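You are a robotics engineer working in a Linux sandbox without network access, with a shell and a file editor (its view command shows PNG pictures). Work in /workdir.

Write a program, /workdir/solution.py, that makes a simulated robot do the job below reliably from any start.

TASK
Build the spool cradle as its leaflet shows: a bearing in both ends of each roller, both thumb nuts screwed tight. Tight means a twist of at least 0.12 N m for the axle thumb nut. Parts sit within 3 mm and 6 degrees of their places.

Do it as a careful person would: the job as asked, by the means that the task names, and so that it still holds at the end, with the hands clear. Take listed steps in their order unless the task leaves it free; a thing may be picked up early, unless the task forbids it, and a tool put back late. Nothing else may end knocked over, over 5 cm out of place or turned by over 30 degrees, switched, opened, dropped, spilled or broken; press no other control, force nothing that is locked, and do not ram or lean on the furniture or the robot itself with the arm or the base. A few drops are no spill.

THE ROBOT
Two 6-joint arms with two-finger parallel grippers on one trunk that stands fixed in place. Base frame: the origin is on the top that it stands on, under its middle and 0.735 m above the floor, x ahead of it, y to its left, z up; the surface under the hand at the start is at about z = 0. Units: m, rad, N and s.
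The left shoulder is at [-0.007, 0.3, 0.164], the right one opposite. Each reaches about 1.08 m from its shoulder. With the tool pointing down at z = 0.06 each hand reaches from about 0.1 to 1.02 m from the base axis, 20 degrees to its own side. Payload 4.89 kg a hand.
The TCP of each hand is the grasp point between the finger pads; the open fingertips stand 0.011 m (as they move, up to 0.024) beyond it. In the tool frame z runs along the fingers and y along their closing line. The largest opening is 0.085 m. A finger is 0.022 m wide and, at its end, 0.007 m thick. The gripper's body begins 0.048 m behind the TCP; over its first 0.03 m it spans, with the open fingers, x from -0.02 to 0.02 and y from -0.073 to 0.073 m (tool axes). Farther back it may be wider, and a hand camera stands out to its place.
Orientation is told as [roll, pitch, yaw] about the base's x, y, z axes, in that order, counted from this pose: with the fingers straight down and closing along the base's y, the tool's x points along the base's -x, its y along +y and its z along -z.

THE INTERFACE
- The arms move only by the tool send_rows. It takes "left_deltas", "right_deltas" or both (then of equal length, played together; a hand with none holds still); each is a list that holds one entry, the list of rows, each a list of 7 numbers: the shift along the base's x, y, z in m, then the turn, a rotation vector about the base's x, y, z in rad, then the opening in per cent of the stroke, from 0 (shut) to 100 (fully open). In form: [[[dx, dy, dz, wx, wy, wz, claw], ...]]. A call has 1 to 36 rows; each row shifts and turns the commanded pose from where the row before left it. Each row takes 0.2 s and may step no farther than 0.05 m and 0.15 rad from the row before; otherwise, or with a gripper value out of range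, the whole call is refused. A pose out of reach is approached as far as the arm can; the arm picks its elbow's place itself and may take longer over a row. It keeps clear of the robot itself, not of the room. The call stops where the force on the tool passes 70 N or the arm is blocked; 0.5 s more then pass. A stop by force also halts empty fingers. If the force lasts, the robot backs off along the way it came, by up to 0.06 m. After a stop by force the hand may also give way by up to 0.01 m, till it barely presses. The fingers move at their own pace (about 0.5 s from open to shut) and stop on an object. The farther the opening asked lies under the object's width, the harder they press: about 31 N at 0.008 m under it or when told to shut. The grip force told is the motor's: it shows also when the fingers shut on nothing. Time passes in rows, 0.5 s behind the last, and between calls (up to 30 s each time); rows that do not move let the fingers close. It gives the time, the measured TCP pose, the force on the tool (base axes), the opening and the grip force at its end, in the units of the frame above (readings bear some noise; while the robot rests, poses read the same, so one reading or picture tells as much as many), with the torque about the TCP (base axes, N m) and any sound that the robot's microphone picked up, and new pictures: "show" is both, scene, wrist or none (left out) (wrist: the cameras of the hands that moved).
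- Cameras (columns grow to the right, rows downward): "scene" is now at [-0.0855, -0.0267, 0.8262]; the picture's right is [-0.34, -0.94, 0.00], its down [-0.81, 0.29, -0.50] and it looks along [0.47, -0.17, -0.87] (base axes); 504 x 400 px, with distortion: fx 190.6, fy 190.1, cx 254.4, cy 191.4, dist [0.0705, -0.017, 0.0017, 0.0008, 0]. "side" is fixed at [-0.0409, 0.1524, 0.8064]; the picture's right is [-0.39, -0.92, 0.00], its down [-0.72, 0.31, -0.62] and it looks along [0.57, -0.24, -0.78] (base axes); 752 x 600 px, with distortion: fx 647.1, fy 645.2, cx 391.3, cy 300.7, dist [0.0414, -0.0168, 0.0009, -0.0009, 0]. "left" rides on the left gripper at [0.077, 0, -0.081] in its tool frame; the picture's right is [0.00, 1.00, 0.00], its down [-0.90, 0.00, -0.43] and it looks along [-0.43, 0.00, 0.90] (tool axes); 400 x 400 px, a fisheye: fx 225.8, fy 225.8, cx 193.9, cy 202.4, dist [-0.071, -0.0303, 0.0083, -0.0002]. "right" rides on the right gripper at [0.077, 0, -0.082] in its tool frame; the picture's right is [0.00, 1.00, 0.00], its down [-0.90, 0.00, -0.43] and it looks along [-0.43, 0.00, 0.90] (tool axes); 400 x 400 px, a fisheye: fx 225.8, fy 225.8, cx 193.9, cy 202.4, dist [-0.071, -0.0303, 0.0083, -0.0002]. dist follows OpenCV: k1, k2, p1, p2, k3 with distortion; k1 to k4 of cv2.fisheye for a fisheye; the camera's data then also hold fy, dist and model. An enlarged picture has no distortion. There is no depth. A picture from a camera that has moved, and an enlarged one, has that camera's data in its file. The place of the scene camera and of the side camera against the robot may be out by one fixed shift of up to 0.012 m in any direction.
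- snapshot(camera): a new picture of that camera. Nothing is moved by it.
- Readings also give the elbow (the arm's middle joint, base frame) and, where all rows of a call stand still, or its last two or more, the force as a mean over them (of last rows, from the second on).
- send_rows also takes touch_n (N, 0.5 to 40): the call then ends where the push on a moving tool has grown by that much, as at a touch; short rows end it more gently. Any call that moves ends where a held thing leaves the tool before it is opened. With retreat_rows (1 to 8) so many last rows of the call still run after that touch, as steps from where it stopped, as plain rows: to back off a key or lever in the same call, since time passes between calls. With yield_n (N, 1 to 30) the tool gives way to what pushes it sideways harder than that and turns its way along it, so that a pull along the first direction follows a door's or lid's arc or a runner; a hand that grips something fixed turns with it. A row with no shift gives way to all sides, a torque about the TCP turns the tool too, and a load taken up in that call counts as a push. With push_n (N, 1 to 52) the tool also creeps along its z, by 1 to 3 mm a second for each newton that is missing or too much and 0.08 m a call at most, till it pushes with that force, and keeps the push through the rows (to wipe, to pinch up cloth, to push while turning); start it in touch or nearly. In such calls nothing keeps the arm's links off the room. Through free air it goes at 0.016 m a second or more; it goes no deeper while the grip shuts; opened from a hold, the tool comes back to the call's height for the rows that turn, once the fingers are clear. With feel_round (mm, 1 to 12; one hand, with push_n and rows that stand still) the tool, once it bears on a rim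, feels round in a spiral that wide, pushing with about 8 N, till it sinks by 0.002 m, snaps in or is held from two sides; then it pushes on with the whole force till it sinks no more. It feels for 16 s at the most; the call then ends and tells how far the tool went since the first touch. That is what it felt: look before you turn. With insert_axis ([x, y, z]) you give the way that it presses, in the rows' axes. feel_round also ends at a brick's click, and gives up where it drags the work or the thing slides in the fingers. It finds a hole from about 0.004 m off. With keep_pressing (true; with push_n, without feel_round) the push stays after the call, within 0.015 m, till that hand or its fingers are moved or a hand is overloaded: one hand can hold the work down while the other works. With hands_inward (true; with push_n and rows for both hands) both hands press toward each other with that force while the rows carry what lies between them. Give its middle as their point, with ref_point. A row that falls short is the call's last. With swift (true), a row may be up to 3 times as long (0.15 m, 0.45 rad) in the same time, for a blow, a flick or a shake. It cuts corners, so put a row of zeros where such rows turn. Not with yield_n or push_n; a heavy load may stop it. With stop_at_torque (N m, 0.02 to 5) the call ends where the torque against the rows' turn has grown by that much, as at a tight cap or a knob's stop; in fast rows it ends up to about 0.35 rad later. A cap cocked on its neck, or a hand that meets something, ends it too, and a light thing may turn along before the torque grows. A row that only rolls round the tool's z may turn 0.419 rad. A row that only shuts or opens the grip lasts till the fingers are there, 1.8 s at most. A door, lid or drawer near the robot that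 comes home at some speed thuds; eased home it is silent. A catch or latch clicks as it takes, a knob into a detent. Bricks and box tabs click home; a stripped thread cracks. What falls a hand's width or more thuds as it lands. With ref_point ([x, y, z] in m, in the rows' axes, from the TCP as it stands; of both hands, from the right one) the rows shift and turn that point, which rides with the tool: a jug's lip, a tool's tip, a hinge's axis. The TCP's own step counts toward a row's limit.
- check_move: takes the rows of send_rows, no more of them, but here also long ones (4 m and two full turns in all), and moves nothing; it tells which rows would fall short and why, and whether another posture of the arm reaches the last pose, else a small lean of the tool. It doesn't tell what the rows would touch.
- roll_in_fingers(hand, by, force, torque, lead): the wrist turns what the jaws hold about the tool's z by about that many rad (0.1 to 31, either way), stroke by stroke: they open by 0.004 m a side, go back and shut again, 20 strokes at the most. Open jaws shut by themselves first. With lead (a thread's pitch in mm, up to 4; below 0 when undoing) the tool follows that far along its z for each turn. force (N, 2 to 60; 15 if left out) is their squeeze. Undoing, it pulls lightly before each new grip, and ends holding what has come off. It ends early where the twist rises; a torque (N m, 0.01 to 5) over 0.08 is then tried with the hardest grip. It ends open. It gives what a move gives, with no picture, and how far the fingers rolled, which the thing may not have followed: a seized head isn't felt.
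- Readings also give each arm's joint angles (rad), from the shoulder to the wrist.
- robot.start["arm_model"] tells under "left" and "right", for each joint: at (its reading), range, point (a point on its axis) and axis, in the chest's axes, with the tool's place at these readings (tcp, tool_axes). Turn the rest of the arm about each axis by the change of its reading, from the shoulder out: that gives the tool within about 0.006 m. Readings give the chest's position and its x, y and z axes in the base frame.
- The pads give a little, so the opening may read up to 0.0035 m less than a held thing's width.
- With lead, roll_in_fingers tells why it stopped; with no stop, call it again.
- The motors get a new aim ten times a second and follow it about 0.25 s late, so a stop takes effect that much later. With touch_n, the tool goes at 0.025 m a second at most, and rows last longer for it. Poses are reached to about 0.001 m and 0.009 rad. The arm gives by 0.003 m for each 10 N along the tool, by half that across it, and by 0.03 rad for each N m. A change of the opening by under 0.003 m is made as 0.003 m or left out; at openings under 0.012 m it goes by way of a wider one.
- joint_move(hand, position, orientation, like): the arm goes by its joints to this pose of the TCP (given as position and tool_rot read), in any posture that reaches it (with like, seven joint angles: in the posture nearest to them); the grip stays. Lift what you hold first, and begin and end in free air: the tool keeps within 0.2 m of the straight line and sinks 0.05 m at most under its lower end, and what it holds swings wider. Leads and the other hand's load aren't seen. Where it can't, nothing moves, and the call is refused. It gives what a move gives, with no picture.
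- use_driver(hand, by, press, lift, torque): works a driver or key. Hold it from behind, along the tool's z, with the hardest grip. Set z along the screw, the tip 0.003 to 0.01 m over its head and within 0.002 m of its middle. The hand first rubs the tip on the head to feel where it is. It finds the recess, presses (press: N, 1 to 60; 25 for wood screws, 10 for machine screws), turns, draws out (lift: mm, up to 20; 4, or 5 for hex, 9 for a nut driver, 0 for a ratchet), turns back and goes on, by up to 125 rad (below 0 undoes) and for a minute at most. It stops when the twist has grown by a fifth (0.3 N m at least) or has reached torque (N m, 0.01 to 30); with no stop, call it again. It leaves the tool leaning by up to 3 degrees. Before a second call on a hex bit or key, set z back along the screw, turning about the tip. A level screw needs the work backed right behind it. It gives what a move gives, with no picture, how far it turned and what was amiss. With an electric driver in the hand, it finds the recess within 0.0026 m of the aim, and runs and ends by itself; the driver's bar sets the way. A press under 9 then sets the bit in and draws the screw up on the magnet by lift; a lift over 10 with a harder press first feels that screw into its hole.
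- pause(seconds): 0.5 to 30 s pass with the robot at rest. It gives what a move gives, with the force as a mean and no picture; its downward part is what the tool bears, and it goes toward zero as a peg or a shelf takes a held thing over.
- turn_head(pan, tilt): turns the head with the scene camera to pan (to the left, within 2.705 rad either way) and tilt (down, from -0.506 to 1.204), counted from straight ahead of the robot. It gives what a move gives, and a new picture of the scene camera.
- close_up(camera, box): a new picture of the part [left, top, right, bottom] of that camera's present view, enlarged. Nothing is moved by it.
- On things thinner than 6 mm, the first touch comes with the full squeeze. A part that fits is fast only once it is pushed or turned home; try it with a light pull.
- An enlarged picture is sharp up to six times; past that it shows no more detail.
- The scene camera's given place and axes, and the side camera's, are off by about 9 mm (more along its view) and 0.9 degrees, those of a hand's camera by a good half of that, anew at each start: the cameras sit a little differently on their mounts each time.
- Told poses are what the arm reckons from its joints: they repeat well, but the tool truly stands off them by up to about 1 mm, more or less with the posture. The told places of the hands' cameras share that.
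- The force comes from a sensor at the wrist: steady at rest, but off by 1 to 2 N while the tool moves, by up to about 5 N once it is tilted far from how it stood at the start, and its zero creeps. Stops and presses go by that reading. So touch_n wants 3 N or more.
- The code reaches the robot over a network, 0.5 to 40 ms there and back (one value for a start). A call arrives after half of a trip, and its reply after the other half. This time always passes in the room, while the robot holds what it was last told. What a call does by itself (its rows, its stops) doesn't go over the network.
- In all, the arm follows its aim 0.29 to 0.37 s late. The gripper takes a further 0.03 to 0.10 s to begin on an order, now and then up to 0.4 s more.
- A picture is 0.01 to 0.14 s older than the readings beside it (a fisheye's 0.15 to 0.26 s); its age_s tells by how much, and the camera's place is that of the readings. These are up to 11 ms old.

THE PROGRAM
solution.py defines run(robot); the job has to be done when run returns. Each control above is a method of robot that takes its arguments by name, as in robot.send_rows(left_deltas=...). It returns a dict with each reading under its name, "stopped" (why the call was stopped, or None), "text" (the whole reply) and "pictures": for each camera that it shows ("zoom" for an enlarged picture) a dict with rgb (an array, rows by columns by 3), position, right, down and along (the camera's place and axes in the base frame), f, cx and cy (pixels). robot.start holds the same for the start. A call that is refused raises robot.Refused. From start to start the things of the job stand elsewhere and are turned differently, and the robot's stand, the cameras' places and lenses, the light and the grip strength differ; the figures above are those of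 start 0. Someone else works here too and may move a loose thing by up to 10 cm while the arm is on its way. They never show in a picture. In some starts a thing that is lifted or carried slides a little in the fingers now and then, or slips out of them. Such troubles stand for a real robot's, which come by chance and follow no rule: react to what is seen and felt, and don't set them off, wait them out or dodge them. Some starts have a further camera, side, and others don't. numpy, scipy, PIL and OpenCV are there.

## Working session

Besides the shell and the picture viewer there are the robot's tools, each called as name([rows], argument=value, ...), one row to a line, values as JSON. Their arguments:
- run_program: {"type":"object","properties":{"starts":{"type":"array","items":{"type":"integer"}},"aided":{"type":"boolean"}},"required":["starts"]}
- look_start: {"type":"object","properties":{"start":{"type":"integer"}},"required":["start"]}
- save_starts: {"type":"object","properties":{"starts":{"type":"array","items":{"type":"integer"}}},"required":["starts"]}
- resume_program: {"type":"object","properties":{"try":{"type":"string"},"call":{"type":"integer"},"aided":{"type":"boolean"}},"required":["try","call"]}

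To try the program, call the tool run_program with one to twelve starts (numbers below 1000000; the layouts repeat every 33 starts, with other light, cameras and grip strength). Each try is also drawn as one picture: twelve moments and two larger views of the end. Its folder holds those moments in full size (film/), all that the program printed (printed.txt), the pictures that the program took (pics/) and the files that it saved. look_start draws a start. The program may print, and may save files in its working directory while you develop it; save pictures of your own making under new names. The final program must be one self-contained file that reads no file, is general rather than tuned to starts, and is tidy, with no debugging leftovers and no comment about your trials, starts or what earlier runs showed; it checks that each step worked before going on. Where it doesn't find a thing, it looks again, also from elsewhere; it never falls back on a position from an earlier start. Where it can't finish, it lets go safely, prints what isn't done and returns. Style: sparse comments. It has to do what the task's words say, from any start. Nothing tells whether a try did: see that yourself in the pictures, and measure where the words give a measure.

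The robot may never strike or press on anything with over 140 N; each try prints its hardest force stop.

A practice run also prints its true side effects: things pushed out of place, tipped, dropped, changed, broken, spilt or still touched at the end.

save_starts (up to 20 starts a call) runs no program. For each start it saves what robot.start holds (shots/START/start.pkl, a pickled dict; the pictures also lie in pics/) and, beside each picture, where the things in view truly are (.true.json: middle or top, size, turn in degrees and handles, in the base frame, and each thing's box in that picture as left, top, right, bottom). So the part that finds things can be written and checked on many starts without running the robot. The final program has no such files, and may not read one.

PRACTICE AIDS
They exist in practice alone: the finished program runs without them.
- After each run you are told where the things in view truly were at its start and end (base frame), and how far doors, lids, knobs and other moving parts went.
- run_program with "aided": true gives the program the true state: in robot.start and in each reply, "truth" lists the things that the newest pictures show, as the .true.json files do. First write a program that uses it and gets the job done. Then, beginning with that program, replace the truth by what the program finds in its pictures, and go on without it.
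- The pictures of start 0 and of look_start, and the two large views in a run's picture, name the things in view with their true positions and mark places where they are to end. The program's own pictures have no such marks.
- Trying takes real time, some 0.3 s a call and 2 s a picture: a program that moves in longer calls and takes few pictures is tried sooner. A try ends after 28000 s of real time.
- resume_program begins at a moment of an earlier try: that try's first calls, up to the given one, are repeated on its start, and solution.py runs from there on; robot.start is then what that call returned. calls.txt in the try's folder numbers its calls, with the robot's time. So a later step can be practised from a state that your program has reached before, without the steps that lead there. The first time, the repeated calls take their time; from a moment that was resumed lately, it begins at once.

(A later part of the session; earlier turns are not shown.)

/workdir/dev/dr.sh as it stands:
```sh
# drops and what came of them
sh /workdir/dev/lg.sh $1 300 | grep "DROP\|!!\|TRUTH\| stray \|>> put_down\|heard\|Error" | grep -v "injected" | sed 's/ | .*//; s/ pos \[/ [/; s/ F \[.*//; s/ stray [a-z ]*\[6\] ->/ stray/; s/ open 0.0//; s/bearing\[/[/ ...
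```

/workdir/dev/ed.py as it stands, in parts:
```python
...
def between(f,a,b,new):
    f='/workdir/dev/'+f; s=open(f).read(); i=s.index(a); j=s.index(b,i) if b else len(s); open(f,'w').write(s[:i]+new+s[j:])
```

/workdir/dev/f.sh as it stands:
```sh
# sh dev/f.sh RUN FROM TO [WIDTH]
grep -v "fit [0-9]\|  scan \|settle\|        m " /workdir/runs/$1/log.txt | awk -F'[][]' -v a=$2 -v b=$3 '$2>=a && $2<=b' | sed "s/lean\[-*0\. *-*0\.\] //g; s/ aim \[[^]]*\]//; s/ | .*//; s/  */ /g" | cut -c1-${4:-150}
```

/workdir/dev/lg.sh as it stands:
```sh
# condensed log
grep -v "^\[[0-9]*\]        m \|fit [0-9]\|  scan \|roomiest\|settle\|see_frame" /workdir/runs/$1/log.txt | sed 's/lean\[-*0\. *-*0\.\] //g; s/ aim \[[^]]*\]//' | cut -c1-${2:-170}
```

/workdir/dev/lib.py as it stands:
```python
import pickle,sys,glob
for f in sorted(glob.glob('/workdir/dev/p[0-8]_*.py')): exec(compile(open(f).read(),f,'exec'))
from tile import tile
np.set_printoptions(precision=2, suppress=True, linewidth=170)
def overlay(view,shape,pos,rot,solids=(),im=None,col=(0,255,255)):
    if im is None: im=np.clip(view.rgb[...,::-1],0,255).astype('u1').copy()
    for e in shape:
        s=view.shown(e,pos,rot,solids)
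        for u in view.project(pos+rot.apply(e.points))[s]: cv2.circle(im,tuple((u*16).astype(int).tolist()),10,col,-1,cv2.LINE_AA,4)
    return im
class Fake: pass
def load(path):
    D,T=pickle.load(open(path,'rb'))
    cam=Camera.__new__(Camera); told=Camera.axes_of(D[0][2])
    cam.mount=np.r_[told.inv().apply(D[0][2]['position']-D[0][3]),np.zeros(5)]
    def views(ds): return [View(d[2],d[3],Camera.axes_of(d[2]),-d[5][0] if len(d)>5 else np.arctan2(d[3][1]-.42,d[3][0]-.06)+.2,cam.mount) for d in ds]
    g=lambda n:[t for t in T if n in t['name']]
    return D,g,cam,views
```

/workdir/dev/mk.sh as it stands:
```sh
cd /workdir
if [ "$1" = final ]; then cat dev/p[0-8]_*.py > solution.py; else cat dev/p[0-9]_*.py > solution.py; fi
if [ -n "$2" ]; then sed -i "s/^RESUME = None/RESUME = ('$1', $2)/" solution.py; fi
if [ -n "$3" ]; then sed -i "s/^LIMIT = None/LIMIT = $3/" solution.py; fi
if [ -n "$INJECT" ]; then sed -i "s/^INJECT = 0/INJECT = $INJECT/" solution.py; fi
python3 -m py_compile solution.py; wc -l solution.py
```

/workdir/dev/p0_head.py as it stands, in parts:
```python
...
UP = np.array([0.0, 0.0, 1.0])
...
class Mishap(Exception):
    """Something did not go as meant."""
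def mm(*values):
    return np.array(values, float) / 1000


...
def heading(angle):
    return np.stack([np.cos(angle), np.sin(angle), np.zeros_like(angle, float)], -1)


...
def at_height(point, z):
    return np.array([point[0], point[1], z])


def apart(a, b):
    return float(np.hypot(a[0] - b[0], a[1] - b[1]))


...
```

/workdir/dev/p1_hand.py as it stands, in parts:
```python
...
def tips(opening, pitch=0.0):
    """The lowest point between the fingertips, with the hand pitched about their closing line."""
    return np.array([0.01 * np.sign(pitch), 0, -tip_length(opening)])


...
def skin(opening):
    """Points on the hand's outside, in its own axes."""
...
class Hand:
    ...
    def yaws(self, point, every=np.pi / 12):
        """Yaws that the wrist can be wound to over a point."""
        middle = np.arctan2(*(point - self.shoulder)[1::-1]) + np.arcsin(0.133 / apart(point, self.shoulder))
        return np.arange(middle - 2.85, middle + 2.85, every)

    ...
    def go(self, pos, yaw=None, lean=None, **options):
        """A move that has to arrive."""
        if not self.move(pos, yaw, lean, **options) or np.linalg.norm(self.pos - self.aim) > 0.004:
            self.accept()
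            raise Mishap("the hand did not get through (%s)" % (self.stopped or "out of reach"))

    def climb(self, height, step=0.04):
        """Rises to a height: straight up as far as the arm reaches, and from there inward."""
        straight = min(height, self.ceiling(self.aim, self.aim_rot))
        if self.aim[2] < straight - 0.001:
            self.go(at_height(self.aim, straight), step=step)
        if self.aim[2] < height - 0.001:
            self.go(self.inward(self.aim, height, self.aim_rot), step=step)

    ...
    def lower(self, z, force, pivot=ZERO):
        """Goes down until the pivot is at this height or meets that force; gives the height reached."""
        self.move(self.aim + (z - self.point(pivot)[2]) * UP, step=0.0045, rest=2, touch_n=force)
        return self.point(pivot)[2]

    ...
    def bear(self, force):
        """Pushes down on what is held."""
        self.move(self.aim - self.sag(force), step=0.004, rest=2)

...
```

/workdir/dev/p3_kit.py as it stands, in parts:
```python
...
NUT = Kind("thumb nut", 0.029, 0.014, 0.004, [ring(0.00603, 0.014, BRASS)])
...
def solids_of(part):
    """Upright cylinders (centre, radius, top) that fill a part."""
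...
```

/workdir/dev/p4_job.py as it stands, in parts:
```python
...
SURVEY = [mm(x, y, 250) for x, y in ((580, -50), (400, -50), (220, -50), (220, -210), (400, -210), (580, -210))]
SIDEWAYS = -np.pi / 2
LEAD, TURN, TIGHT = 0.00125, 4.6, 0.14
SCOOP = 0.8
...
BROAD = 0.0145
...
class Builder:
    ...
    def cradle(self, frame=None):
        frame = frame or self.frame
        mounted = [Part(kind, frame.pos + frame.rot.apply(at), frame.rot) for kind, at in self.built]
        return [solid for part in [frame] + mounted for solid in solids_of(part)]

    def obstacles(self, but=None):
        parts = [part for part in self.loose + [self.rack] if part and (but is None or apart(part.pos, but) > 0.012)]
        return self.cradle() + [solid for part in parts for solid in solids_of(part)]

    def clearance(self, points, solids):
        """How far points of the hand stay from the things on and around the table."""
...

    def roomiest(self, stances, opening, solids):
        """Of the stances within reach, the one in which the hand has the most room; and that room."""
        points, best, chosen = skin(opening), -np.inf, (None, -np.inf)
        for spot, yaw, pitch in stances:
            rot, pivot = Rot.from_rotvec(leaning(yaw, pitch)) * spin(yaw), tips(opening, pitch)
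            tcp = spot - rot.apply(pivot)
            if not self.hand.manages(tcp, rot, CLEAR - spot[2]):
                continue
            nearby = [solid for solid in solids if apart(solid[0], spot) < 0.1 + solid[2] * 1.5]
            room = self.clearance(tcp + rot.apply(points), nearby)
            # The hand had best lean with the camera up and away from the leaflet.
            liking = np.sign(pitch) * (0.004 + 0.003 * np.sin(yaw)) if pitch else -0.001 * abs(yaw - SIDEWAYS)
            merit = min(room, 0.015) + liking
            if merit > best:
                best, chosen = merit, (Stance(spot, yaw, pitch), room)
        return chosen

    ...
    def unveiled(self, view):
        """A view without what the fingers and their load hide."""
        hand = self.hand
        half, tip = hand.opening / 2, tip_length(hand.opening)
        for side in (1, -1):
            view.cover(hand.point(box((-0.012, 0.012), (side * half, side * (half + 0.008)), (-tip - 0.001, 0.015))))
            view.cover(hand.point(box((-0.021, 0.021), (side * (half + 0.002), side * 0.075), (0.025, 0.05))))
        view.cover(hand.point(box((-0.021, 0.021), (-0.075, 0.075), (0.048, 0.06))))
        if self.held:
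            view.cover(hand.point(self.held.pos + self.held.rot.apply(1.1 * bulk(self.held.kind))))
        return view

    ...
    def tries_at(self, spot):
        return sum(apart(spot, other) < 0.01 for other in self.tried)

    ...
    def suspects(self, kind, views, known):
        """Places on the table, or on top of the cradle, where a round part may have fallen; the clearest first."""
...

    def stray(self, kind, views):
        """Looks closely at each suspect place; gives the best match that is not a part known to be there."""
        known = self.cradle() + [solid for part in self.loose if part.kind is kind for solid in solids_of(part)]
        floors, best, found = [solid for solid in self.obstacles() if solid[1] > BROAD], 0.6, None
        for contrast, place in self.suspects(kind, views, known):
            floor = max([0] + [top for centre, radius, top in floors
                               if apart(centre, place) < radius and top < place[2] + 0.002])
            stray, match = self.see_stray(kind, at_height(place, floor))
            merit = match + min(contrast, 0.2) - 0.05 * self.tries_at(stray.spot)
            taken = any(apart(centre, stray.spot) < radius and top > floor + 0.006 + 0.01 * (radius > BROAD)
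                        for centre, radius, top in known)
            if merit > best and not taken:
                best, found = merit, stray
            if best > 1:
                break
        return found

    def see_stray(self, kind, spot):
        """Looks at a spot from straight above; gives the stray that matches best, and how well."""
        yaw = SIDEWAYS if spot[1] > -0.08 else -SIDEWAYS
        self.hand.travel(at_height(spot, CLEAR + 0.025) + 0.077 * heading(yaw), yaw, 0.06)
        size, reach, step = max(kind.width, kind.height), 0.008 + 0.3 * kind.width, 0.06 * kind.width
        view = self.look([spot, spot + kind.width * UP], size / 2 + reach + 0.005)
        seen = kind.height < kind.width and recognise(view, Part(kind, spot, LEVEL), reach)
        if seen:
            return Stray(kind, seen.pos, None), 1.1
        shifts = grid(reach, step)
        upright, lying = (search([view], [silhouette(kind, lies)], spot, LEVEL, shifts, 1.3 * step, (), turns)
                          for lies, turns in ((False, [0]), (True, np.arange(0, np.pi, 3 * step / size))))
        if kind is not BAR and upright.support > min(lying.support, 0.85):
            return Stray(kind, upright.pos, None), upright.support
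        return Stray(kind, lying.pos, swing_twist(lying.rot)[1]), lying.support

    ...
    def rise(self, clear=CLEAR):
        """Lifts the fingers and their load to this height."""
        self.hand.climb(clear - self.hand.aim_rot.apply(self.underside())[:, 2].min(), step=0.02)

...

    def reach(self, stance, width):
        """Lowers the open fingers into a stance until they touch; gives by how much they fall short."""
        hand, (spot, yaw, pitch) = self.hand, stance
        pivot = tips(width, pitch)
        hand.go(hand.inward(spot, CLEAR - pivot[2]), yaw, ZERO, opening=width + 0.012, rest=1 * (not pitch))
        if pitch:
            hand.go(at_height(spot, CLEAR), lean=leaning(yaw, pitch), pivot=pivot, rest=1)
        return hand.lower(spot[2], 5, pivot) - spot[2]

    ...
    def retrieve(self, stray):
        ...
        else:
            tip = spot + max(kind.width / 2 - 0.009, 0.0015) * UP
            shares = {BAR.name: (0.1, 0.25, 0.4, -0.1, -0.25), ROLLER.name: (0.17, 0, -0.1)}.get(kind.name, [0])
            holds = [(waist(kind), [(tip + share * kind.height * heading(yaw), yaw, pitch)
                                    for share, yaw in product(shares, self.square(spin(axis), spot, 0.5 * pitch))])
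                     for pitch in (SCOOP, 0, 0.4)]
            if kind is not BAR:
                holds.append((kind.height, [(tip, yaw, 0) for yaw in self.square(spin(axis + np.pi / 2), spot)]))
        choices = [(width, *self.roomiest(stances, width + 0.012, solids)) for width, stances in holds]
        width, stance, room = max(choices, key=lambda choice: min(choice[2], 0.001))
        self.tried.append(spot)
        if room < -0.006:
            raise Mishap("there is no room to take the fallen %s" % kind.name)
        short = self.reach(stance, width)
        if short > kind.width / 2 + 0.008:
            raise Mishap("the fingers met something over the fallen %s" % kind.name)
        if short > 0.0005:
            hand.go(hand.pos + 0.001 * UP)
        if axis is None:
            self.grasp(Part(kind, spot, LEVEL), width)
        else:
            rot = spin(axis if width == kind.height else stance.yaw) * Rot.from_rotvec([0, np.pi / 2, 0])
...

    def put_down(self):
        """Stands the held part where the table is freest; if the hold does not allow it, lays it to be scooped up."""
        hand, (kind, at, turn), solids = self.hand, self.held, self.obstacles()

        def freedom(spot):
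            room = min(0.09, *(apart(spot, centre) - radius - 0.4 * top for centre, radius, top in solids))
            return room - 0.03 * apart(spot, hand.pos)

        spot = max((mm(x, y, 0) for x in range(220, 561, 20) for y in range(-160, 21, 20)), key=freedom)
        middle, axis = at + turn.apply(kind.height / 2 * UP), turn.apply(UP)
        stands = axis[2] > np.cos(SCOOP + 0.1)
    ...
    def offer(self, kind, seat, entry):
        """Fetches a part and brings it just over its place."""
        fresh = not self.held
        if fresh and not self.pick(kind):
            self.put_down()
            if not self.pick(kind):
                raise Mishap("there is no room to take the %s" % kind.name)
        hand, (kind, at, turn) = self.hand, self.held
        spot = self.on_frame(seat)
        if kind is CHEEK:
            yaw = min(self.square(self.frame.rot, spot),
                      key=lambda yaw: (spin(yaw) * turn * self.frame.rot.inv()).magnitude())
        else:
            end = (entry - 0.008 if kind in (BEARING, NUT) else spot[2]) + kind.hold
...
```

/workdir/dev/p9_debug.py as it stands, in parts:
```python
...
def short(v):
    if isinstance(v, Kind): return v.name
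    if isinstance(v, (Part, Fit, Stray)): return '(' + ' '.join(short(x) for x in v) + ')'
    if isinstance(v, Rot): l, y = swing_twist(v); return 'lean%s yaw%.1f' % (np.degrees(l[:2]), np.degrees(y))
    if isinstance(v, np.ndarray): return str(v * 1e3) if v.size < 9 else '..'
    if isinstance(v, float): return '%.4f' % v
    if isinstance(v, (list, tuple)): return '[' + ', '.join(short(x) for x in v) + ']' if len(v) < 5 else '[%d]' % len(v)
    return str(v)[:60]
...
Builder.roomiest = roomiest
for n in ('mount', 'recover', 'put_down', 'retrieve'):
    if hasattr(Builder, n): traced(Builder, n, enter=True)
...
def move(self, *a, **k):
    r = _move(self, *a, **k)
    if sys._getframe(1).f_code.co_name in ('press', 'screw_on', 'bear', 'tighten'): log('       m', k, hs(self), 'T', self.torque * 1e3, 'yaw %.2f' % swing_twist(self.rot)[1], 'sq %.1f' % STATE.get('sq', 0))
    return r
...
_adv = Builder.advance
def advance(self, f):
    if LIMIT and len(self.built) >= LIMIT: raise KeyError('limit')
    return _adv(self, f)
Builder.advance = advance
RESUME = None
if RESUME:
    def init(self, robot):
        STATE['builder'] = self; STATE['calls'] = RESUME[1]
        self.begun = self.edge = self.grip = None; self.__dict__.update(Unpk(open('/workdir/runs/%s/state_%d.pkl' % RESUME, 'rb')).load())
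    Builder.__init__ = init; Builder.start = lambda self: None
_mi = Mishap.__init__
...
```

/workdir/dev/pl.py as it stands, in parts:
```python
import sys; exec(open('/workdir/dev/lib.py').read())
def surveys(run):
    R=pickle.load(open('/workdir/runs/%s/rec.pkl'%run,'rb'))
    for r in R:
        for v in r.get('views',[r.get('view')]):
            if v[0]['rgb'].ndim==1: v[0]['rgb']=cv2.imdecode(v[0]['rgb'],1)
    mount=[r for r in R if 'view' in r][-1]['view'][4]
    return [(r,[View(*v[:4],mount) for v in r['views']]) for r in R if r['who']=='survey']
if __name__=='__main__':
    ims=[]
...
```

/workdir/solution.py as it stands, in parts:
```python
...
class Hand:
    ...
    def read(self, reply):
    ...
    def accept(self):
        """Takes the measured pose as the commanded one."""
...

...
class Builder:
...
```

```bash
cd /workdir; sh dev/f.sh 048_start136 58 71 170 | cut -c1-170; echo; sh dev/f.sh 048_start139 174 262 170 | grep -v "see_stray\|inspect" | cut -c1-170 | head -50; ls runs/048_start136 runs/048_start139 | head -60
```

```text
[58] TRUTH bar[692 -69 51]/0 bar[ 527 -252 6]/90
[58] survey [6] -> [6] (frame [ 552. -170. 0.] yaw-15.0)(rack [654. -28. 0.] yaw-162.0)thumb nut[353. 55.] thumb nut[ 219. -219.] roller[ 357. -181.] roller[249. 28.] spa
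[58] roomiest [[649.5 -82. 62. ], -2.5974, 0] room 15.0
[60] roomiest [[689.4 -69.1 62. ], -2.8193, 0] room 18.9
[65] see_frame -1.5708 0.1530 -> None (frame [ 553.8 -171.1 0. ] yaw-15.9)
[67] lower 0.0940 4 [ 0. 0. -23.7] -> 0.0941 pos [ 563.9 -190.3 117.8] F [ 0. 0.4 -0.3] open 10.8 
[68] feel_seat brace bar [ 15. -15. 8.] -> None 
[68] muster brace bar [ 15. -15. 8.] -> False 
[68] suspects brace bar [6] [19] -> [[0.24337322, [ 526. -248. 7.]], [0.11444165, [ 518. -236. 20.]], [0.08417523, [ 582. -232. 7.]], [0.07334997, [ 474. -244. 7.]]] 
[71] see_stray brace bar [ 526. -248. 0.] -> [(brace bar [ 527.4 -251. 0. ] 0.1187), 0.9023] 
[71] stray brace bar [6] -> (brace bar [ 527.4 -251. 0. ] 0.1187) 
[71] >> retrieve (brace bar [ 527.4 -251. 0. ] 0.1187)
[71] roomiest [[ 549.9 -248.3 1.5], -3.0229, 0.8000] room -36.9
[71] roomiest [[ 549.9 -248.3 1.5], -3.0229, 0] room -23.5
[71] roomiest [[ 549.9 -248.3 1.5], 0.1187, 0.4000] room -27.5
[71] !! there is no room to take the fallen brace bar pos [ 525.6 -172.1 152.4] F [ 0.5 0.2 -0.4] open 60.0 
[71] >> recover brace bar [ 15. -15. 8.] 2

[174] TRUTH 
[174] survey [6] -> [6] (frame [ 420. -164. 0.] yaw48.0)(rack [634. -36. 0.] yaw-177.0)thumb nut[344. -44.] thumb nut[ 240. -165.] roller[ 178. -174.] roller[495. -54.] s
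[174] roomiest [[612.7 -30.1 10. ], -0.7279, 0] room 5.0
[176] roomiest [[654.6 -27.9 10. ], -2.2688, 0] room 5.0
[178] roomiest [[610.5 11.8 10. ], -2.2456, 0] room 5.0
[180] roomiest [[652.4 14. 10. ], -2.2174, 0] room 5.0
[182] roomiest [[576. -53. 1.5], -3.1391, 0] room 1.2
[184] roomiest None room -inf
[184] roomiest [[ 583. -350. 1.5], 1.2933, 0.6000] room -1.7
[190] see_frame -1.5708 0.1530 -> None (frame [ 420.6 -164.9 0. ] yaw46.1)
[192] lower 0.1040 4 [ 0. 0. -23.7] -> 0.1042 pos [ 383.2 -189.5 127.9] F [ 0.2 -0.3 -0.2] open 10.9 
[193] feel_seat bearing [-44. 10. 11.] -> None 
[193] muster bearing [-44. 10. 11.] -> False 
[193] suspects bearing [6] [23] -> [5] 
[196] stray bearing [6] -> (bearing [ 388.1 -172.9 8. ] None) 
[196] >> retrieve (bearing [ 388.1 -172.9 8. ] None)
[196] roomiest [[ 388.1 -172.9 9.5], -0.8382, 0] room -3.8
[196] roomiest [[ 388.1 -172.9 9.5], -2.6708, 0.8000] room -1.2
[199] lower 0.0095 5 [ 10. 0. -23.7] -> 0.0097 pos [ 379. -178.2 33.4] F [-1.1 1.7 -1.5] open 34.1 
[201] !! the fingers missed the bearing pos [ 379. -178.4 35.1] F [-1. 1.6 -1.8] open 30.4 
[201] >> recover bearing [-44. 10. 11.] 2
[215] TRUTH 
[215] survey [6] -> [6] (frame [ 420. -156. 0.] yaw39.0)(rack [634. -36. 0.] yaw-177.0)thumb nut[344. -44.] thumb nut[ 240. -165.] roller[ 178. -174.] roller[495. -54.] s
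[215] roomiest [[612.7 -30.1 10. ], -0.7279, 0] room 5.0
[217] roomiest [[654.6 -27.9 10. ], -2.2688, 0] room 5.0
[219] roomiest [[610.5 11.8 10. ], -2.2456, 0] room 5.0
[221] roomiest [[652.4 14. 10. ], -2.2174, 0] room 5.0
[223] roomiest [[575. -53. 1.5], -3.1398, 0] room 2.1
[225] roomiest None room -inf
[225] roomiest [[ 568. -345. 1.5], 1.2848, 0.6000] room -2.0
[231] see_frame -1.5708 0.1530 -> None (frame [ 420.9 -157.2 0. ] yaw39.7)
[233] lower 0.1040 4 [ 0. 0. -23.7] -> 0.1034 pos [ 380.7 -177.1 127.1] F [-0.3 -0.1 0.4] open 10.9 
[234] feel_seat bearing [-44. 10. 11.] -> None 
[234] muster bearing [-44. 10. 11.] -> False 
[234] suspects bearing [6] [23] -> [6] 
[237] stray bearing [6] -> (bearing [ 403. -166.4 8. ] None) 
[237] >> retrieve (bearing [ 403. -166.4 8. ] None)
[237] roomiest [[ 403. -166.4 9.5], -1.0767, 0] room -12.2
[237] roomiest [[ 403. -166.4 9.5], -3.1711, 0.8000] room -4.6
[241] lower 0.0095 5 [ 10. 0. -23.7] -> 0.0143 pos [ 393.2 -165.7 38.1] F [-1.9 0.8 -2.1] open 34.1 stopped in row
[244] !! the fingers missed the bearing pos [ 393.2 -165.6 39.3] F [-2. 0.5 -1.2] open 29.9 
[244] >> recover bearing [-44. 10. 11.] 3
[258] TRUTH 
[258] survey [6] -> [6] (frame [ 424. -146. 0.] yaw36.0)(rack [634. -36. 0.] yaw-177.0)thumb nut[344. -44.] thumb nut[ 240. -165.] roller[ 174. -176.] roller[494. -55.] s
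[258] roomiest [[612.7 -30.1 10. ], -0.7279, 0] room 5.0
[260] roomiest [[654.6 -27.9 10. ], -2.2688, 0] room 5.0
[262] roomiest [[610.5 11.8 10. ], -2.2456, 0] room 5.0
runs/048_start136:
calls.txt
film
film.png
log.txt
pics
printed.txt
rec.pkl
solution.py
state_120.pkl
state_140.pkl
state_31.pkl
state_510.pkl

runs/048_start139:
calls.txt
film
film.png
log.txt
pics
printed.txt
rec.pkl
solution.py
state_1006.pkl
state_1037.pkl
state_107.pkl
state_148.pkl
state_274.pkl
state_31.pkl
state_320.pkl
state_423.pkl
state_443.pkl
state_492.pkl
state_50.pkl
state_533.pkl
state_572.pkl
state_70.pkl
state_710.pkl
state_839.pkl
state_929.pkl
state_956.pkl
state_979.pkl
```

```bash
cd /workdir; for d in runs/0[234]*; do [ -f $d/log.txt ] || continue; grep -q "^INJECT = 0$" $d/solution.py || ! grep -q "^INJECT" $d/solution.py || continue; grep -q "^RESUME = (" $d/solution.py && continue; n=$(grep -c "!!.*\(left the tool\|slipped out\)" $d/log.txt); m=$(grep -c '>> mount' $d/log.txt); [ $m -gt 0 ] && echo "$(basename $d) m$m n$n $(tail -1 $d/printed.txt | cut -c1-40)"; done | awk '{b=substr($1,1,3); c[b]++; n[b]+=substr($3,2); if ($3!="n0") l[b]=l[b] " " substr($1,10) ":" $3 ":" $4} END {for (b in c) print b, c[b], n[b], l[b]}' | sort
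```

```text
024 4 0 
025 2 1  2:n1:Not
026 4 0 
028 8 1  8:n1:
031 11 4  33:n1:The 36:n1:Not 37:n1:The 44:n1:Not
039 1 0 
047 12 1  165:n1:The
```

```bash
cd /workdir; for i in 1_hand 2_see 3_kit 4_job; do cp dev/p$i.py dev/old_${i}_v10.txt; done; cat > /tmp/e.py <<'E'
import sys; sys.path.insert(0,'/workdir/dev'); from ed import *
F='p4_job.py'
sub(F,'''    def roomiest(self, stances, opening, solids):
        """Of the stances within reach, the one in which the hand has the most room; and that room."""
        points, best, chosen = skin(opening), -np.inf, (None, -np.inf)
''','''    def roomiest(self, stances, opening, solids, closing=0):
        """Of the stances within reach, the one in which the hand has the most room; and that room."""
        points, best, chosen = np.vstack([skin(opening - way) for way in {0, closing}]), -np.inf, (None, -np.inf)
''')
between(F,'    def stray(self, kind, views):','    def see_stray(','''    def stray(self, kind, views):
        """Looks closely at each suspect place; gives the best match that is not a part known to be there."""
        known = self.cradle() + [solid for part in self.loose if part.kind in (kind, NUT) for solid in solids_of(part)]
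        floors, best, found = [solid for solid in self.obstacles() if solid[1] > BROAD], 0.6, None
        for contrast, place in self.suspects(kind, views, known):
            floor = max([0] + [top for centre, radius, top in floors
                               if apart(centre, place) < radius and top < place[2] + 0.002])
            stray, match = self.see_stray(kind, at_height(place, floor))
            merit = match + min(contrast, 0.2) - 0.1 * self.tries_at(stray.spot)
            girth = kind.width if stray.axis is None else min(kind.width, kind.height)
            taken = any(apart(centre, stray.spot) < radius + 0.4 * girth
                        for centre, radius, top in known if top > floor + 0.006 + 0.01 * (radius > BROAD))
            if merit > best and not taken and (stray.axis is None or floor < 0.05):
                best, found = merit, stray
            if best > 1:
                break
        return found

''')
sub(F,'''        size, reach, step = max(kind.width, kind.height), 0.008 + 0.3 * kind.width, 0.06 * kind.width
''','''        size, reach = max(kind.width, kind.height), 0.008 + 0.3 * kind.width
        step = min(0.06 * kind.width, 0.11 * kind.height)
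''')
sub(F,'''    def reach(self, stance, width):
        """Lowers the open fingers into a stance until they touch; gives by how much they fall short."""
''','''    def reach(self, stance, width, spare=0.012):
        """Lowers the fingers into a stance until they touch; gives by how much they fall short."""
''')
sub(F,'opening=width + 0.012, rest=1 * (not pitch))','opening=width + spare, rest=1 * (not pitch))')
between(F,'        choices = [(width, *self.roomiest(stances, width + 0.012, solids))','        short = self.reach(stance, width)','''        choices = [(width, *self.roomiest(stances, width + 0.012, solids, 0.012)) for width, stances in holds]
        width, stance, room = max(choices, key=lambda choice: min(choice[2], 0.001))
        self.tried.append(spot)
        if spot[2] < 0.02 and (room < -0.004 or self.tries_at(spot) % 2 == 0):
            return self.drag(stray)
        if room < -0.006:
            raise Mishap("there is no room to take the fallen %s" % kind.name)
''')
sub(F,'''    def put_down(self):
''','''    def drag(self, stray):
        """Draws a stray towards more room, with the shut fingertips on its top."""
        hand, (kind, spot, axis) = self.hand, stray
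        solids = [solid for solid in self.obstacles(but=spot) if solid[2] > spot[2] + 0.003]

        def freedom(way):
            rooms = [self.clearance(spot + share * way[None], solids) for share in (0.25, 0.5, 1, 1.4)]
            return np.minimum(rooms, 0.04).sum() - 0.2 * apart(spot + way, MIDDLE)

        angles = np.arange(12) * np.pi / 6 if axis is None else axis + np.array([0, np.pi])
        way = max((0.04 + 0.6 * kind.height) * heading(angles), key=freedom)
        top = spot + ((kind.height if axis is None else kind.width) - 0.006) * UP
        shifts = [0, 0.3, -0.3] if axis is not None and kind.height > kind.width else [0]
        stances = [(top + shift * way, yaw, pitch)
                   for pitch, shift, yaw in product((0, 0.5, -0.35), shifts, hand.yaws(spot))]
        passed = [(centre - share * way, radius, height) for centre, radius, height in solids if height > top[2] + 0.004
                  for share in np.linspace(0, 1, 7)]
        stance, room = self.roomiest(stances, 0, passed)
        if room < -0.006 or not 0.001 < self.reach(stance, 0, 0) < 0.02:
            raise Mishap("the fingers do not get at the fallen %s" % kind.name)
        hand.bear(5)
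        hand.move(hand.aim + way, step=0.005, rest=2, touch_n=15)
        self.rise()

    def put_down(self):
''')
sub(F,'''        """Stands the held part where the table is freest; if the hold does not allow it, lays it to be scooped up."""
''','''        """Stands a held part where the table is freest; if the hold does not allow it, lays it to be scooped up."""
        if not self.held:
            return
''')
sub(F,'''            if self.held:
                self.put_down()
            views =''','''            self.put_down()
            views =''')
sub(F,'''        if self.held:
            self.put_down()
        self.rise(0.22)''','''        self.put_down()
        self.rise(0.22)''')
sub(F,'SIDEWAYS = -np.pi / 2\n','MIDDLE, SIDEWAYS = mm(420, -80, 0), -np.pi / 2\n')
sub('p9_debug.py',"for n in ('mount', 'recover', 'put_down', 'retrieve'):","for n in ('mount', 'recover', 'put_down', 'retrieve', 'drag'):")
sub('p9_debug.py',"in ('press', 'screw_on', 'bear', 'tighten')","in ('press', 'screw_on', 'bear', 'tighten', 'drag')")
E
python3 /tmp/e.py; awk 'length>120' dev/p[0-4]_*.py; sed -i 's/>> put_down\\|heard/>> put_down\\|>> drag\\|heard/' dev/dr.sh; cat dev/dr.sh; for r in 136 139 140; do sed -n '1,3p' runs/048_start$r/calls.txt | cut -c1-100; ls runs/048_start$r | grep state | tr '\n' ' '; done
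```

```text
# drops and what came of them
sh /workdir/dev/lg.sh $1 300 | grep "DROP\|!!\|TRUTH\| stray \|>> put_down\|>> drag\|heard\|Error" | grep -v "injected" | sed 's/ | .*//; s/ pos \[/ [/; s/ F \[.*//; s/ stray [a-z ]*\[6\] ->/ stray/; s/ open 0.0//; s/bearing\[/[/g; s/  */ /g; s/the hand did not get through//; s/(left hand)//' | cut -c1-${2:-110}
1 1.5 s send_rows
2 4.8 s send_rows
3 8.4 s send_rows
state_120.pkl state_140.pkl state_31.pkl state_510.pkl 1 1.3 s send_rows
2 4.9 s send_rows
3 8.5 s send_rows
state_1006.pkl state_1037.pkl state_107.pkl state_148.pkl state_274.pkl state_31.pkl state_320.pkl state_423.pkl state_443.pkl state_492.pkl state_50.pkl state_533.pkl state_572.pkl state_70.pkl state_710.pkl state_839.pkl state_929.pkl state_956.pkl state_979.pkl 1 1.7 s send_rows
2 4.9 s send_rows
3 8.6 s send_rows
state_134.pkl state_153.pkl state_179.pkl state_225.pkl state_271.pkl state_291.pkl state_31.pkl state_479.pkl state_500.pkl state_521.pkl state_546.pkl state_569.pkl state_592.pkl 
```

```bash
cd /workdir; cat > /tmp/e.py <<'E'
import sys; sys.path.insert(0,'/workdir/dev'); from ed import *
F='p9_debug.py'
sub(F,'''    return _adv(self, f)
''','''    return _adv(self, f or STATE.pop('force', 0))
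''')
sub(F,'RESUME = None\n','RESUME = None\nAT = 0\n')
sub(F,'''    Builder.__init__ = init; Builder.start =''','''        if AT: self.hand.read(robot.start); self.hand.accept(); self.hand.claw = self.hand.opening; STATE['calls'] = AT; STATE['force'] = 2
    Builder.__init__ = init; Builder.start =''')
E
python3 /tmp/e.py; sed -i 's|^python3 -m py_compile|if [ -n "$AT" ]; then sed -i "s/^AT = 0/AT = $AT/" solution.py; fi\npython3 -m py_compile|' dev/mk.sh; AT=46 sh dev/mk.sh 048_start136 31 2
```

```text
1593 solution.py
```

resume_program(try="048_start136", call=46, aided=true)

```text
start 136: the program ran to its end; ended at 1186 s after 587 calls; force stops 0; side effects: none; picture: runs/049_start136/film.png
truly, at the start (base frame, m): cradle frame middle [0.553, -0.172, 0.055], turned -16.0 degrees; sealed roller bearing middle [0.663, 0.024, 0.015], turned -162.0 degrees; sealed roller bearing middle [0.623, 0.011, 0.015], turned -162.0 degrees; sealed roller bearing middle [0.675, -0.016, 0.015], turned -162.0 degrees; sealed roller bearing middle [0.635, -0.029, 0.015], turned -162.0 degrees; flanged roller middle [0.357, -0.182, 0.036], turned 32.0 degrees; axle spacer middle [0.455, -0.158, 0.004], turned 56.0 degrees; brace bar middle [0.692, -0.069, 0.051], turned -162.0 degrees; flanged roller middle [0.247, 0.029, 0.036], turned 4.0 degrees; axle spacer middle [0.461, -0.045, 0.004], turned -91.0 degrees; brace bar middle [0.652, -0.082, 0.051], turned -162.0 degrees; cradle cheek middle [0.528, -0.025, 0.004], turned 94.0 degrees; axle thumb nut middle [0.353, 0.053, 0.007], turned 125.0 degrees; axle thumb nut middle [0.22, -0.218, 0.007], turned -177.0 degrees; spool cradle leaflet middle [0.517, -0.356, 0.133], turned -174.0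 degrees; bearing rack middle [0.658, -0.029, 0.011], turned -162.0 degrees
truly, at the end (base frame, m): cradle frame middle [0.553, -0.171, 0.055], turned -16.0 degrees; sealed roller bearing middle [0.663, 0.024, 0.015], turned -162.0 degrees; sealed roller bearing middle [0.623, 0.011, 0.015], turned -162.0 degrees; sealed roller bearing middle [0.675, -0.016, 0.015], turned -162.0 degrees; sealed roller bearing middle [0.635, -0.029, 0.015], turned -162.0 degrees; flanged roller middle [0.357, -0.182, 0.036], turned 32.0 degrees; axle spacer middle [0.455, -0.158, 0.004], turned 56.0 degrees; brace bar middle [0.564, -0.19, 0.054], turned 110.0 degrees; flanged roller middle [0.247, 0.029, 0.036], turned 4.0 degrees; axle spacer middle [0.461, -0.045, 0.004], turned -91.0 degrees; brace bar middle [0.436, -0.263, 0.006], turned 96.0 degrees; cradle cheek middle [0.528, -0.025, 0.004], turned 94.0 degrees; axle thumb nut middle [0.353, 0.053, 0.007], turned 125.0 degrees; axle thumb nut middle [0.22, -0.218, 0.007], turned -177.0 degrees; green grease pot middle [0.105, 0.135, 0.03], turned 90.0 degrees; yellow glue stick middle [0.05, 0.175, 0.044], turned 90.0 degrees
Stopped: the fingers do not get at the fallen brace bar
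Not fitted: brace bar, bearing, bearing, roller, roller, bearing, bearing, spacer, spacer, cheek, thumb nut, thumb nut
```

```bash
cd /workdir; sh dev/f.sh 049_start136 46 150 170 | grep -v "survey\|see_frame\|feel_seat" | cut -c1-170 | head -60;  grep "        m " runs/049_start136/log.txt | head -4 | cut -c1-220
```

```text
[46] >> recover brace bar [ 15. -15. 8.] 2
[46] >> put_down
[58] TRUTH bar[692 -69 51]/0 bar[ 527 -252 6]/90
[58] roomiest [[649.5 -82. 62. ], -2.5974, 0] room 15.0
[60] roomiest [[689.4 -69.1 62. ], -2.8193, 0] room 18.9
[67] lower 0.0940 4 [ 0. 0. -23.7] -> 0.0938 pos [ 563.6 -189.5 117.5] F [-0.2 0.1 -0.4] open 10.8 
[68] muster brace bar [ 15. -15. 8.] -> False 
[68] suspects brace bar [6] [21] -> [8] 
[71] see_stray brace bar [ 526. -248. 0.] -> [(brace bar [ 527.4 -251. 0. ] 0.1187), 0.8948] 
[71] stray brace bar [6] -> (brace bar [ 527.4 -251. 0. ] 0.1187) 
[71] >> retrieve (brace bar [ 527.4 -251. 0. ] 0.1187)
[71] roomiest [[ 549.9 -248.3 1.5], -3.0229, 0.8000] room -36.9
[71] roomiest [[ 549.9 -248.3 1.5], -3.0229, 0] room -23.5
[71] roomiest [[ 549.9 -248.3 1.5], 0.1187, 0.4000] room -27.5
[71] >> drag (brace bar [ 527.4 -251. 0. ] 0.1187)
[71] roomiest [[ 555.5 -247.6 6. ], 1.5871, 0.5000] room -6.4
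[71] !! the fingers do not get at the fallen brace bar pos [ 525.7 -171.3 152.8] F [ 0. -0.4 -0.2] open 60.0 
[71] >> recover brace bar [ 15. -15. 8.] 1
[71] >> put_down
[84] TRUTH bar[692 -69 51]/0 bar[ 527 -252 6]/90
[84] roomiest [[649.5 -82. 62. ], -2.5974, 0] room 15.0
[86] roomiest [[689.4 -69.1 62. ], -2.8193, 0] room 18.9
[93] lower 0.0940 4 [ 0. 0. -23.7] -> 0.0945 pos [ 564.2 -189.3 118.2] F [-0.6 -0.1 -0.8] open 10.8 
[94] muster brace bar [ 15. -15. 8.] -> False 
[94] suspects brace bar [6] [21] -> [8] 
[97] see_stray brace bar [ 526. -248. 0.] -> [(brace bar [ 527.4 -251. 0. ] 0.1187), 0.9011] 
[97] stray brace bar [6] -> (brace bar [ 527.4 -251. 0. ] 0.1187) 
[97] >> retrieve (brace bar [ 527.4 -251. 0. ] 0.1187)
[97] roomiest [[ 549.9 -248.3 1.5], -3.0229, 0.8000] room -37.7
[97] roomiest [[ 549.9 -248.3 1.5], -3.0229, 0] room -24.3
[97] roomiest [[ 549.9 -248.3 1.5], 0.1187, 0.4000] room -28.3
[97] >> drag (brace bar [ 527.4 -251. 0. ] 0.1187)
[97] roomiest [[ 555.5 -247.6 6. ], 1.5871, 0.5000] room -7.2
[97] !! the fingers do not get at the fallen brace bar pos [ 526.1 -170.7 153.5] F [ 0.2 -0.6 -0.3] open 60.4 
[97] >> recover brace bar [ 15. -15. 8.] 2
[97] >> put_down
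[110] TRUTH bar[692 -69 51]/0 bar[ 527 -252 6]/90
[110] roomiest [[649.5 -82. 62. ], -2.5974, 0] room 15.0
[112] roomiest [[689.4 -69.1 62. ], -2.8193, 0] room 18.9
[119] lower 0.0940 4 [ 0. 0. -23.7] -> 0.0944 pos [ 564.1 -189.7 118.1] F [-0.4 -0.5 -0.3] open 10.8 
[120] muster brace bar [ 15. -15. 8.] -> False 
[120] suspects brace bar [6] [21] -> [8] 
[123] see_stray brace bar [ 528. -248. 0.] -> [(brace bar [ 527.2 -251. 0. ] 0.1187), 0.9004] 
[125] see_stray brace bar [ 512. -236. 0.] -> [(brace bar [ 523.4 -246.2 0. ] 0.2611), 0.4207] 
[127] see_stray brace bar [ 578. -232. 0.] -> [(brace bar [ 589.4 -243.6 0. ] 0.0949), 0.4862] 
[129] see_stray brace bar [ 476. -252. 0.] -> [(brace bar [ 487.4 -255.7 0. ] 0.1187), 0.6815] 
[131] see_stray brace bar [668. -16. 5.] -> [(brace bar [670.8 -14.6 5. ] 0.3560), 0.4064] 
[133] see_stray brace bar [652. -4. 5.] -> [(brace bar [647.6 -5.5 5. ] 1.0919), 0.4052] 
[135] see_stray brace bar [ 564. -226. 0.] -> [(brace bar [ 562.5 -236.9 0. ] 0.4035), 0.3658] 
[137] see_stray brace bar [ 460. -230. 0.] -> [(brace bar [ 468.6 -240.2 0. ] 2.8009), 0.2549] 
[137] stray brace bar [6] -> (brace bar [ 527.2 -251. 0. ] 0.1187) 
[137] >> retrieve (brace bar [ 527.2 -251. 0. ] 0.1187)
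[137] roomiest [[ 549.8 -248.3 1.5], -3.0229, 0.8000] room -36.9
[137] roomiest [[ 549.8 -248.3 1.5], -3.0229, 0] room -23.5
[137] roomiest [[ 549.8 -248.3 1.5], 0.1187, 0.4000] room -27.5
[137] >> drag (brace bar [ 527.2 -251. 0. ] 0.1187)
[137] roomiest [[ 555.4 -247.6 6. ], 1.5869, 0.5000] room -6.4
[137] !! the fingers do not get at the fallen brace bar pos [ 459.6 -153.7 153. ] F [ 0.1 -0.3 -0.7] open 60.0 
[137] >> recover brace bar [ 15. -15. 8.] 3
[137] >> put_down
[215]        m {'step': 0.004, 'rest': 2} pos [ 525.2 -250.7   37.1] aim [ 524.7 -249.4   34.9] F [-0.3  0.7  4.4] open 0.0  T [-90. -50. -50.] yaw 2.64 sq 19.7
[216]        m {'step': 0.005, 'rest': 2, 'touch_n': 15} pos [ 431.6 -261.3   36.9] aim [ 430.8 -260.6   34.9] F [1.1 0.4 4.3] open 0.0  T [ 10. -90. -20.] yaw 2.64 sq 20.6
```

```bash
cd /workdir; sh dev/f.sh 049_start136 150 330 170 | grep -v "survey\|see_frame\|feel_seat\|muster\|suspects\|see_stray\|put_down" | cut -c1-150 | head -70; python3 dev/pl.py 049_start136:0
```

```text
[150] TRUTH bar[692 -69 51]/0 bar[ 527 -252 6]/90
[150] roomiest [[649.5 -82. 62. ], -2.5974, 0] room 15.0
[152] roomiest [[689.4 -69.1 62. ], -2.8193, 0] room 18.9
[159] lower 0.0940 4 [ 0. 0. -23.7] -> 0.0940 pos [ 563.9 -189.1 117.7] F [-0.1 -0.6 -0.3] open 10.8 
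[160] >> mount brace bar [ 15. -15. 8.]
[160] roomiest [[692.7 -68.3 62. ], -1.5075, 0] room 42.0
[162] roomiest [[693. -68.3 62. ], -1.5072, 0] room 42.0
[164] lower 0.0620 5 [ 0. 0. -23.7] -> 0.0620 pos [693.5 -67.6 85.7] F [ 0.3 -0.4 0.3] open 24.0 
[169] grasp (brace bar [693.3 -68.1 5. ] yaw0.0) 0.0120 -> None open 12.0
[169] roomiest [[ 564.1 -189.6 65. ], -3.0371, 0] room 12.4
[171] carry [ 564.1 -189.6 8. ] -3.0371 -> None pos [ 614.2 -142.7 124.8] F [ 0.5 0.1 -0.8] open 12.0 
[176] see_held -> None (brace bar [ -0. -0. -80.7] lean[-0.1 -0.3] yaw86.4) open 12.0
[181] lower 0.0040 8 [ -0. -0. -80.7] -> 0.0083 pos [ 564. -188.9 89. ] F [0.6 0.2 0.9] open 12.0 stopped in row
[184] >> mount brace bar [-15. -15. 8.]
[184] !! no brace bar is to be seen pos [ 563.7 -188.7 151.6] F [-0.1 0.1 -0.6] open 20.8 
[184] >> recover brace bar [-15. -15. 8.] 1
[197] TRUTH bar[ 564 -190 54]/0 bar[ 527 -252 6]/90
[197] roomiest [[649.5 -82. 62. ], -2.5974, 0] room 15.0
[199] roomiest [[689.4 -69.1 62. ], -2.8193, 0] room 18.9
[206] lower 0.0940 4 [ 0. 0. -23.7] -> 0.0935 pos [ 535.7 -181.4 117.2] F [0.3 0.1 0. ] open 10.8 
[210] stray brace bar [6] -> (brace bar [ 527.2 -251. 0. ] 0.1187) 
[210] >> retrieve (brace bar [ 527.2 -251. 0. ] 0.1187)
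[210] roomiest [[ 549.8 -248.3 1.5], -3.0229, 0.8000] room -36.9
[210] roomiest [[ 549.8 -248.3 1.5], -3.0229, 0] room -23.5
[210] roomiest [[ 549.8 -248.3 1.5], 0.1187, 0.4000] room -27.5
[210] >> drag (brace bar [ 527.2 -251. 0. ] 0.1187)
[210] roomiest [[ 527.2 -251. 6. ], -3.6491, 0.5000] room -5.5
[214] lower 0.0060 5 [ 10. 0. -23.7] -> 0.0116 pos [ 525.2 -250.5 37.2] F [-0.2 0.5 2. ] open 0.0 stopped in row
[230] TRUTH bar[ 564 -190 54]/0 bar[ 436 -263 6]/90
[230] roomiest [[649.5 -82. 62. ], -2.5974, 0] room 15.0
[232] roomiest [[689.4 -69.1 62. ], -2.8193, 0] room 18.9
[239] lower 0.0940 4 [ 0. 0. -23.7] -> 0.0940 pos [ 535.9 -181.3 117.7] F [0.4 0.3 0. ] open 10.8 
[243] stray brace bar [6] -> (brace bar [ 436.6 -262.4 0. ] 0.1187) 
[243] >> retrieve (brace bar [ 436.6 -262.4 0. ] 0.1187)
[243] roomiest [[ 459.2 -259.7 1.5], 0.1187, 0.8000] room -37.1
[243] roomiest [[ 459.2 -259.7 1.5], -3.0229, 0] room -24.2
[243] roomiest [[ 472.8 -258.1 1.5], 0.1187, 0.4000] room -28.5
[243] >> drag (brace bar [ 436.6 -262.4 0. ] 0.1187)
[243] roomiest [[ 408.5 -265.8 6. ], 1.7529, 0.5000] room -7.4
[243] !! the fingers do not get at the fallen brace bar pos [ 436.5 -181.8 153. ] F [ 0.7 -0.3 -1. ] open 60.0 
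[243] >> recover brace bar [-15. -15. 8.] 2
[256] TRUTH bar[ 564 -190 54]/0 bar[ 436 -263 6]/90
[256] roomiest [[649.5 -82. 62. ], -2.5974, 0] room 15.0
[258] roomiest [[689.4 -69.1 62. ], -2.8193, 0] room 18.9
[265] lower 0.0940 4 [ 0. 0. -23.7] -> 0.0941 pos [ 535.4 -180.5 117.8] F [ 0. -0.2 -0.2] open 10.8 
[281] stray brace bar [6] -> (brace bar [ 435.9 -262.4 0. ] 0.1187) 
[281] >> retrieve (brace bar [ 435.9 -262.4 0. ] 0.1187)
[281] roomiest [[ 458.5 -259.7 1.5], 0.1187, 0.8000] room -37.0
[281] roomiest [[ 458.5 -259.7 1.5], -3.0229, 0] room -24.1
[281] roomiest [[ 472.1 -258.1 1.5], 0.1187, 0.4000] room -28.4
[281] >> drag (brace bar [ 435.9 -262.4 0. ] 0.1187)
[281] roomiest [[ 407.7 -265.8 6. ], 1.7522, 0.5000] room -7.4
[281] !! the fingers do not get at the fallen brace bar pos [ 484.2 -161.1 153.3] F [ 0.6 -0.2 -1.3] open 60.4 
[281] >> recover brace bar [-15. -15. 8.] 3
[294] TRUTH bar[ 564 -190 54]/0 bar[ 436 -263 6]/90
[294] roomiest [[649.5 -82. 62. ], -2.5974, 0] room 15.0
[296] roomiest [[689.4 -69.1 62. ], -2.8193, 0] room 18.9
[303] lower 0.0940 4 [ 0. 0. -23.7] -> 0.0944 pos [ 535. -181.1 118.1] F [ 0.1 0.3 -0.8] open 10.8 
[319] stray brace bar [6] -> (brace bar [ 436.6 -262.4 0. ] 0.1187) 
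[319] >> retrieve (brace bar [ 436.6 -262.4 0. ] 0.1187)
[319] roomiest [[ 459.2 -259.7 1.5], 0.1187, 0.8000] room -37.1
[319] roomiest [[ 459.2 -259.7 1.5], -3.0229, 0] room -24.2
[319] roomiest [[ 472.8 -258.1 1.5], 0.1187, 0.4000] room -28.5
[319] >> drag (brace bar [ 436.6 -262.4 0. ] 0.1187)
[319] roomiest [[ 408.5 -265.8 6. ], 1.7529, 0.5000] room -7.4
[319] !! the fingers do not get at the fallen brace bar pos [ 383.6 -176.4 152.4] F [ 0. 0. -1.1] open 59.6 
[319] >> recover brace bar [-15. -15. 8.] 4
```

View /workdir/runs/049_start136/film.png

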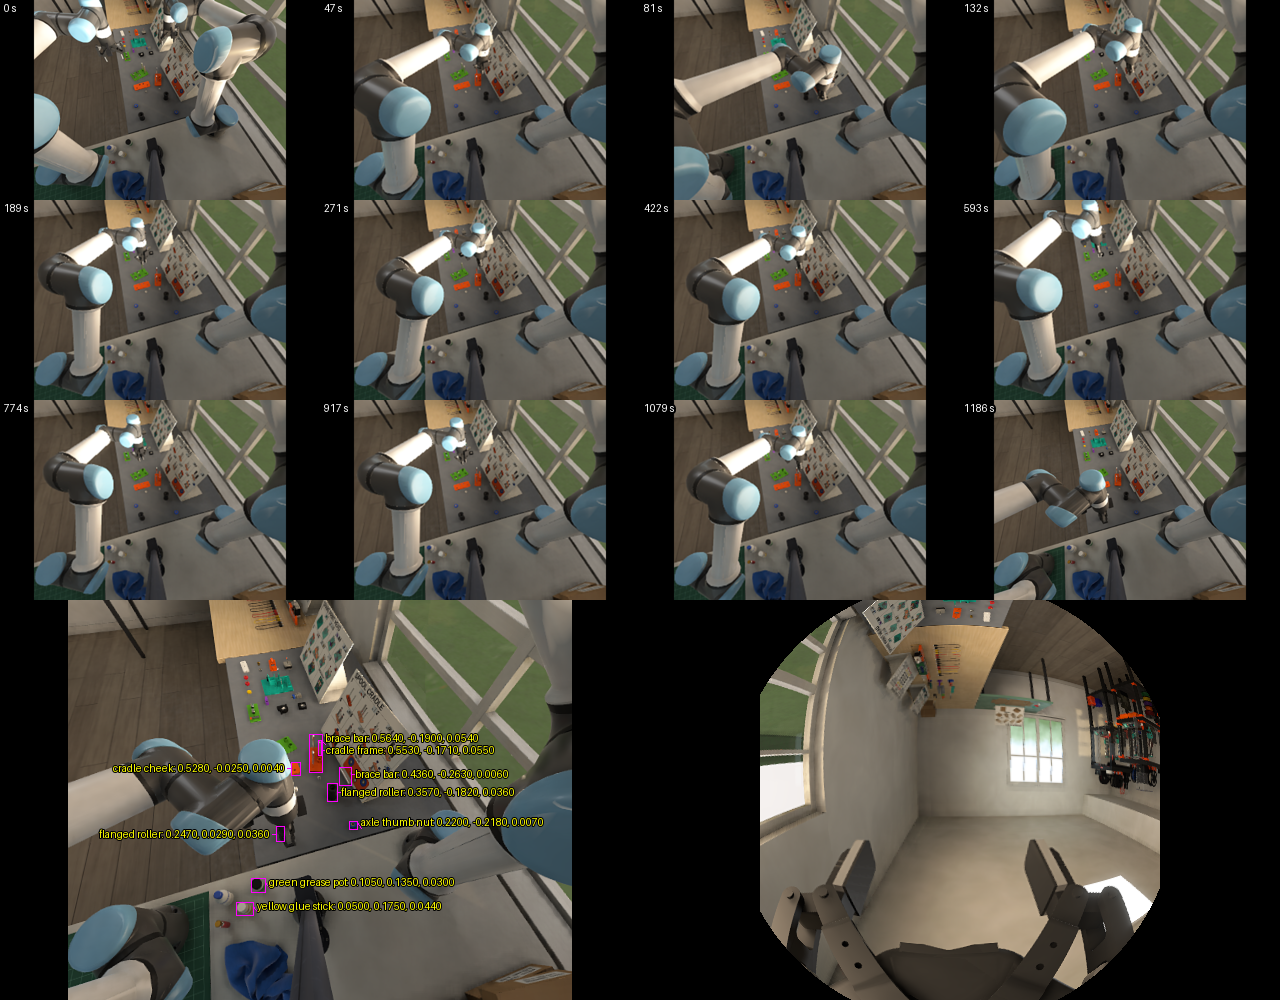

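```bash
cd /workdir; cat > /tmp/e.py <<'E'
import sys; sys.path.insert(0,'/workdir/dev'); from ed import *
F='p4_job.py'
between(F,'    def drag(self, stray):','    def put_down(self):','''    def drag(self, stray):
        """Draws a stray towards more room with the shut fingertips on its top; across its axis, it rolls."""
        hand, (kind, spot, axis) = self.hand, stray
        top = spot + (kind.height if axis is None else kind.width) * UP
        solids = [solid for solid in self.obstacles(but=spot) if solid[2] > spot[2] + 0.003]

        def freedom(move):
            rooms = [self.clearance(spot + share * move[0][None], solids) for share in (0.25, 0.5, 1, 1.4)]
            return np.minimum(rooms, 0.04).sum() - 0.2 * apart(spot + move[0], MIDDLE)

        slides = heading(np.arange(12) * np.pi / 6 if axis is None else axis + np.array([0, np.pi]))
        moves = [((0.04 + 0.6 * kind.height) * slide, False) for slide in slides]
        moves += [(0.028 * np.cross(UP, slide), True) for slide in slides if axis is not None]
        way, rolls = max(moves, key=freedom)
        stances = [(top + share * kind.height * slides[0], yaw, pitch) for pitch, share, yaw in product(
            [0] if rolls else [0, 0.5, -0.35], [0] if axis is None else [0, 0.3, -0.3], hand.yaws(spot))]
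        passed = [(centre - share * way, radius, height) for centre, radius, height in solids if height > top[2]
                  for share in np.linspace(0, 1, 7)]
        stance, room = self.roomiest(stances, 0, passed)
        if room < -0.006:
            raise Mishap("there is no room to move the fallen %s" % kind.name)
        pivot, strokes = tips(0, stance.pitch), 4 if rolls else 1
        self.reach(stance._replace(spot=stance.spot + 0.015 * UP), 0, 0)
        for k in range(strokes):
            hand.go(stance.spot + k * way / strokes + 0.015 * UP, pivot=pivot)
            if not -0.006 < hand.lower(top[2] - 0.007, 4, pivot) - top[2] < 0.012:
                break
            hand.bear(5)
            hand.move(hand.aim + way / (2 if rolls else 1), step=0.004, rest=2, touch_n=15)
            hand.climb(hand.aim[2] + 0.01, step=0.004)
        self.rise()

''')
E
python3 /tmp/e.py; awk 'length>120' dev/p[0-4]_*.py;  AT=46 sh dev/mk.sh 048_start136 31 2
```

```text
1601 solution.py
```

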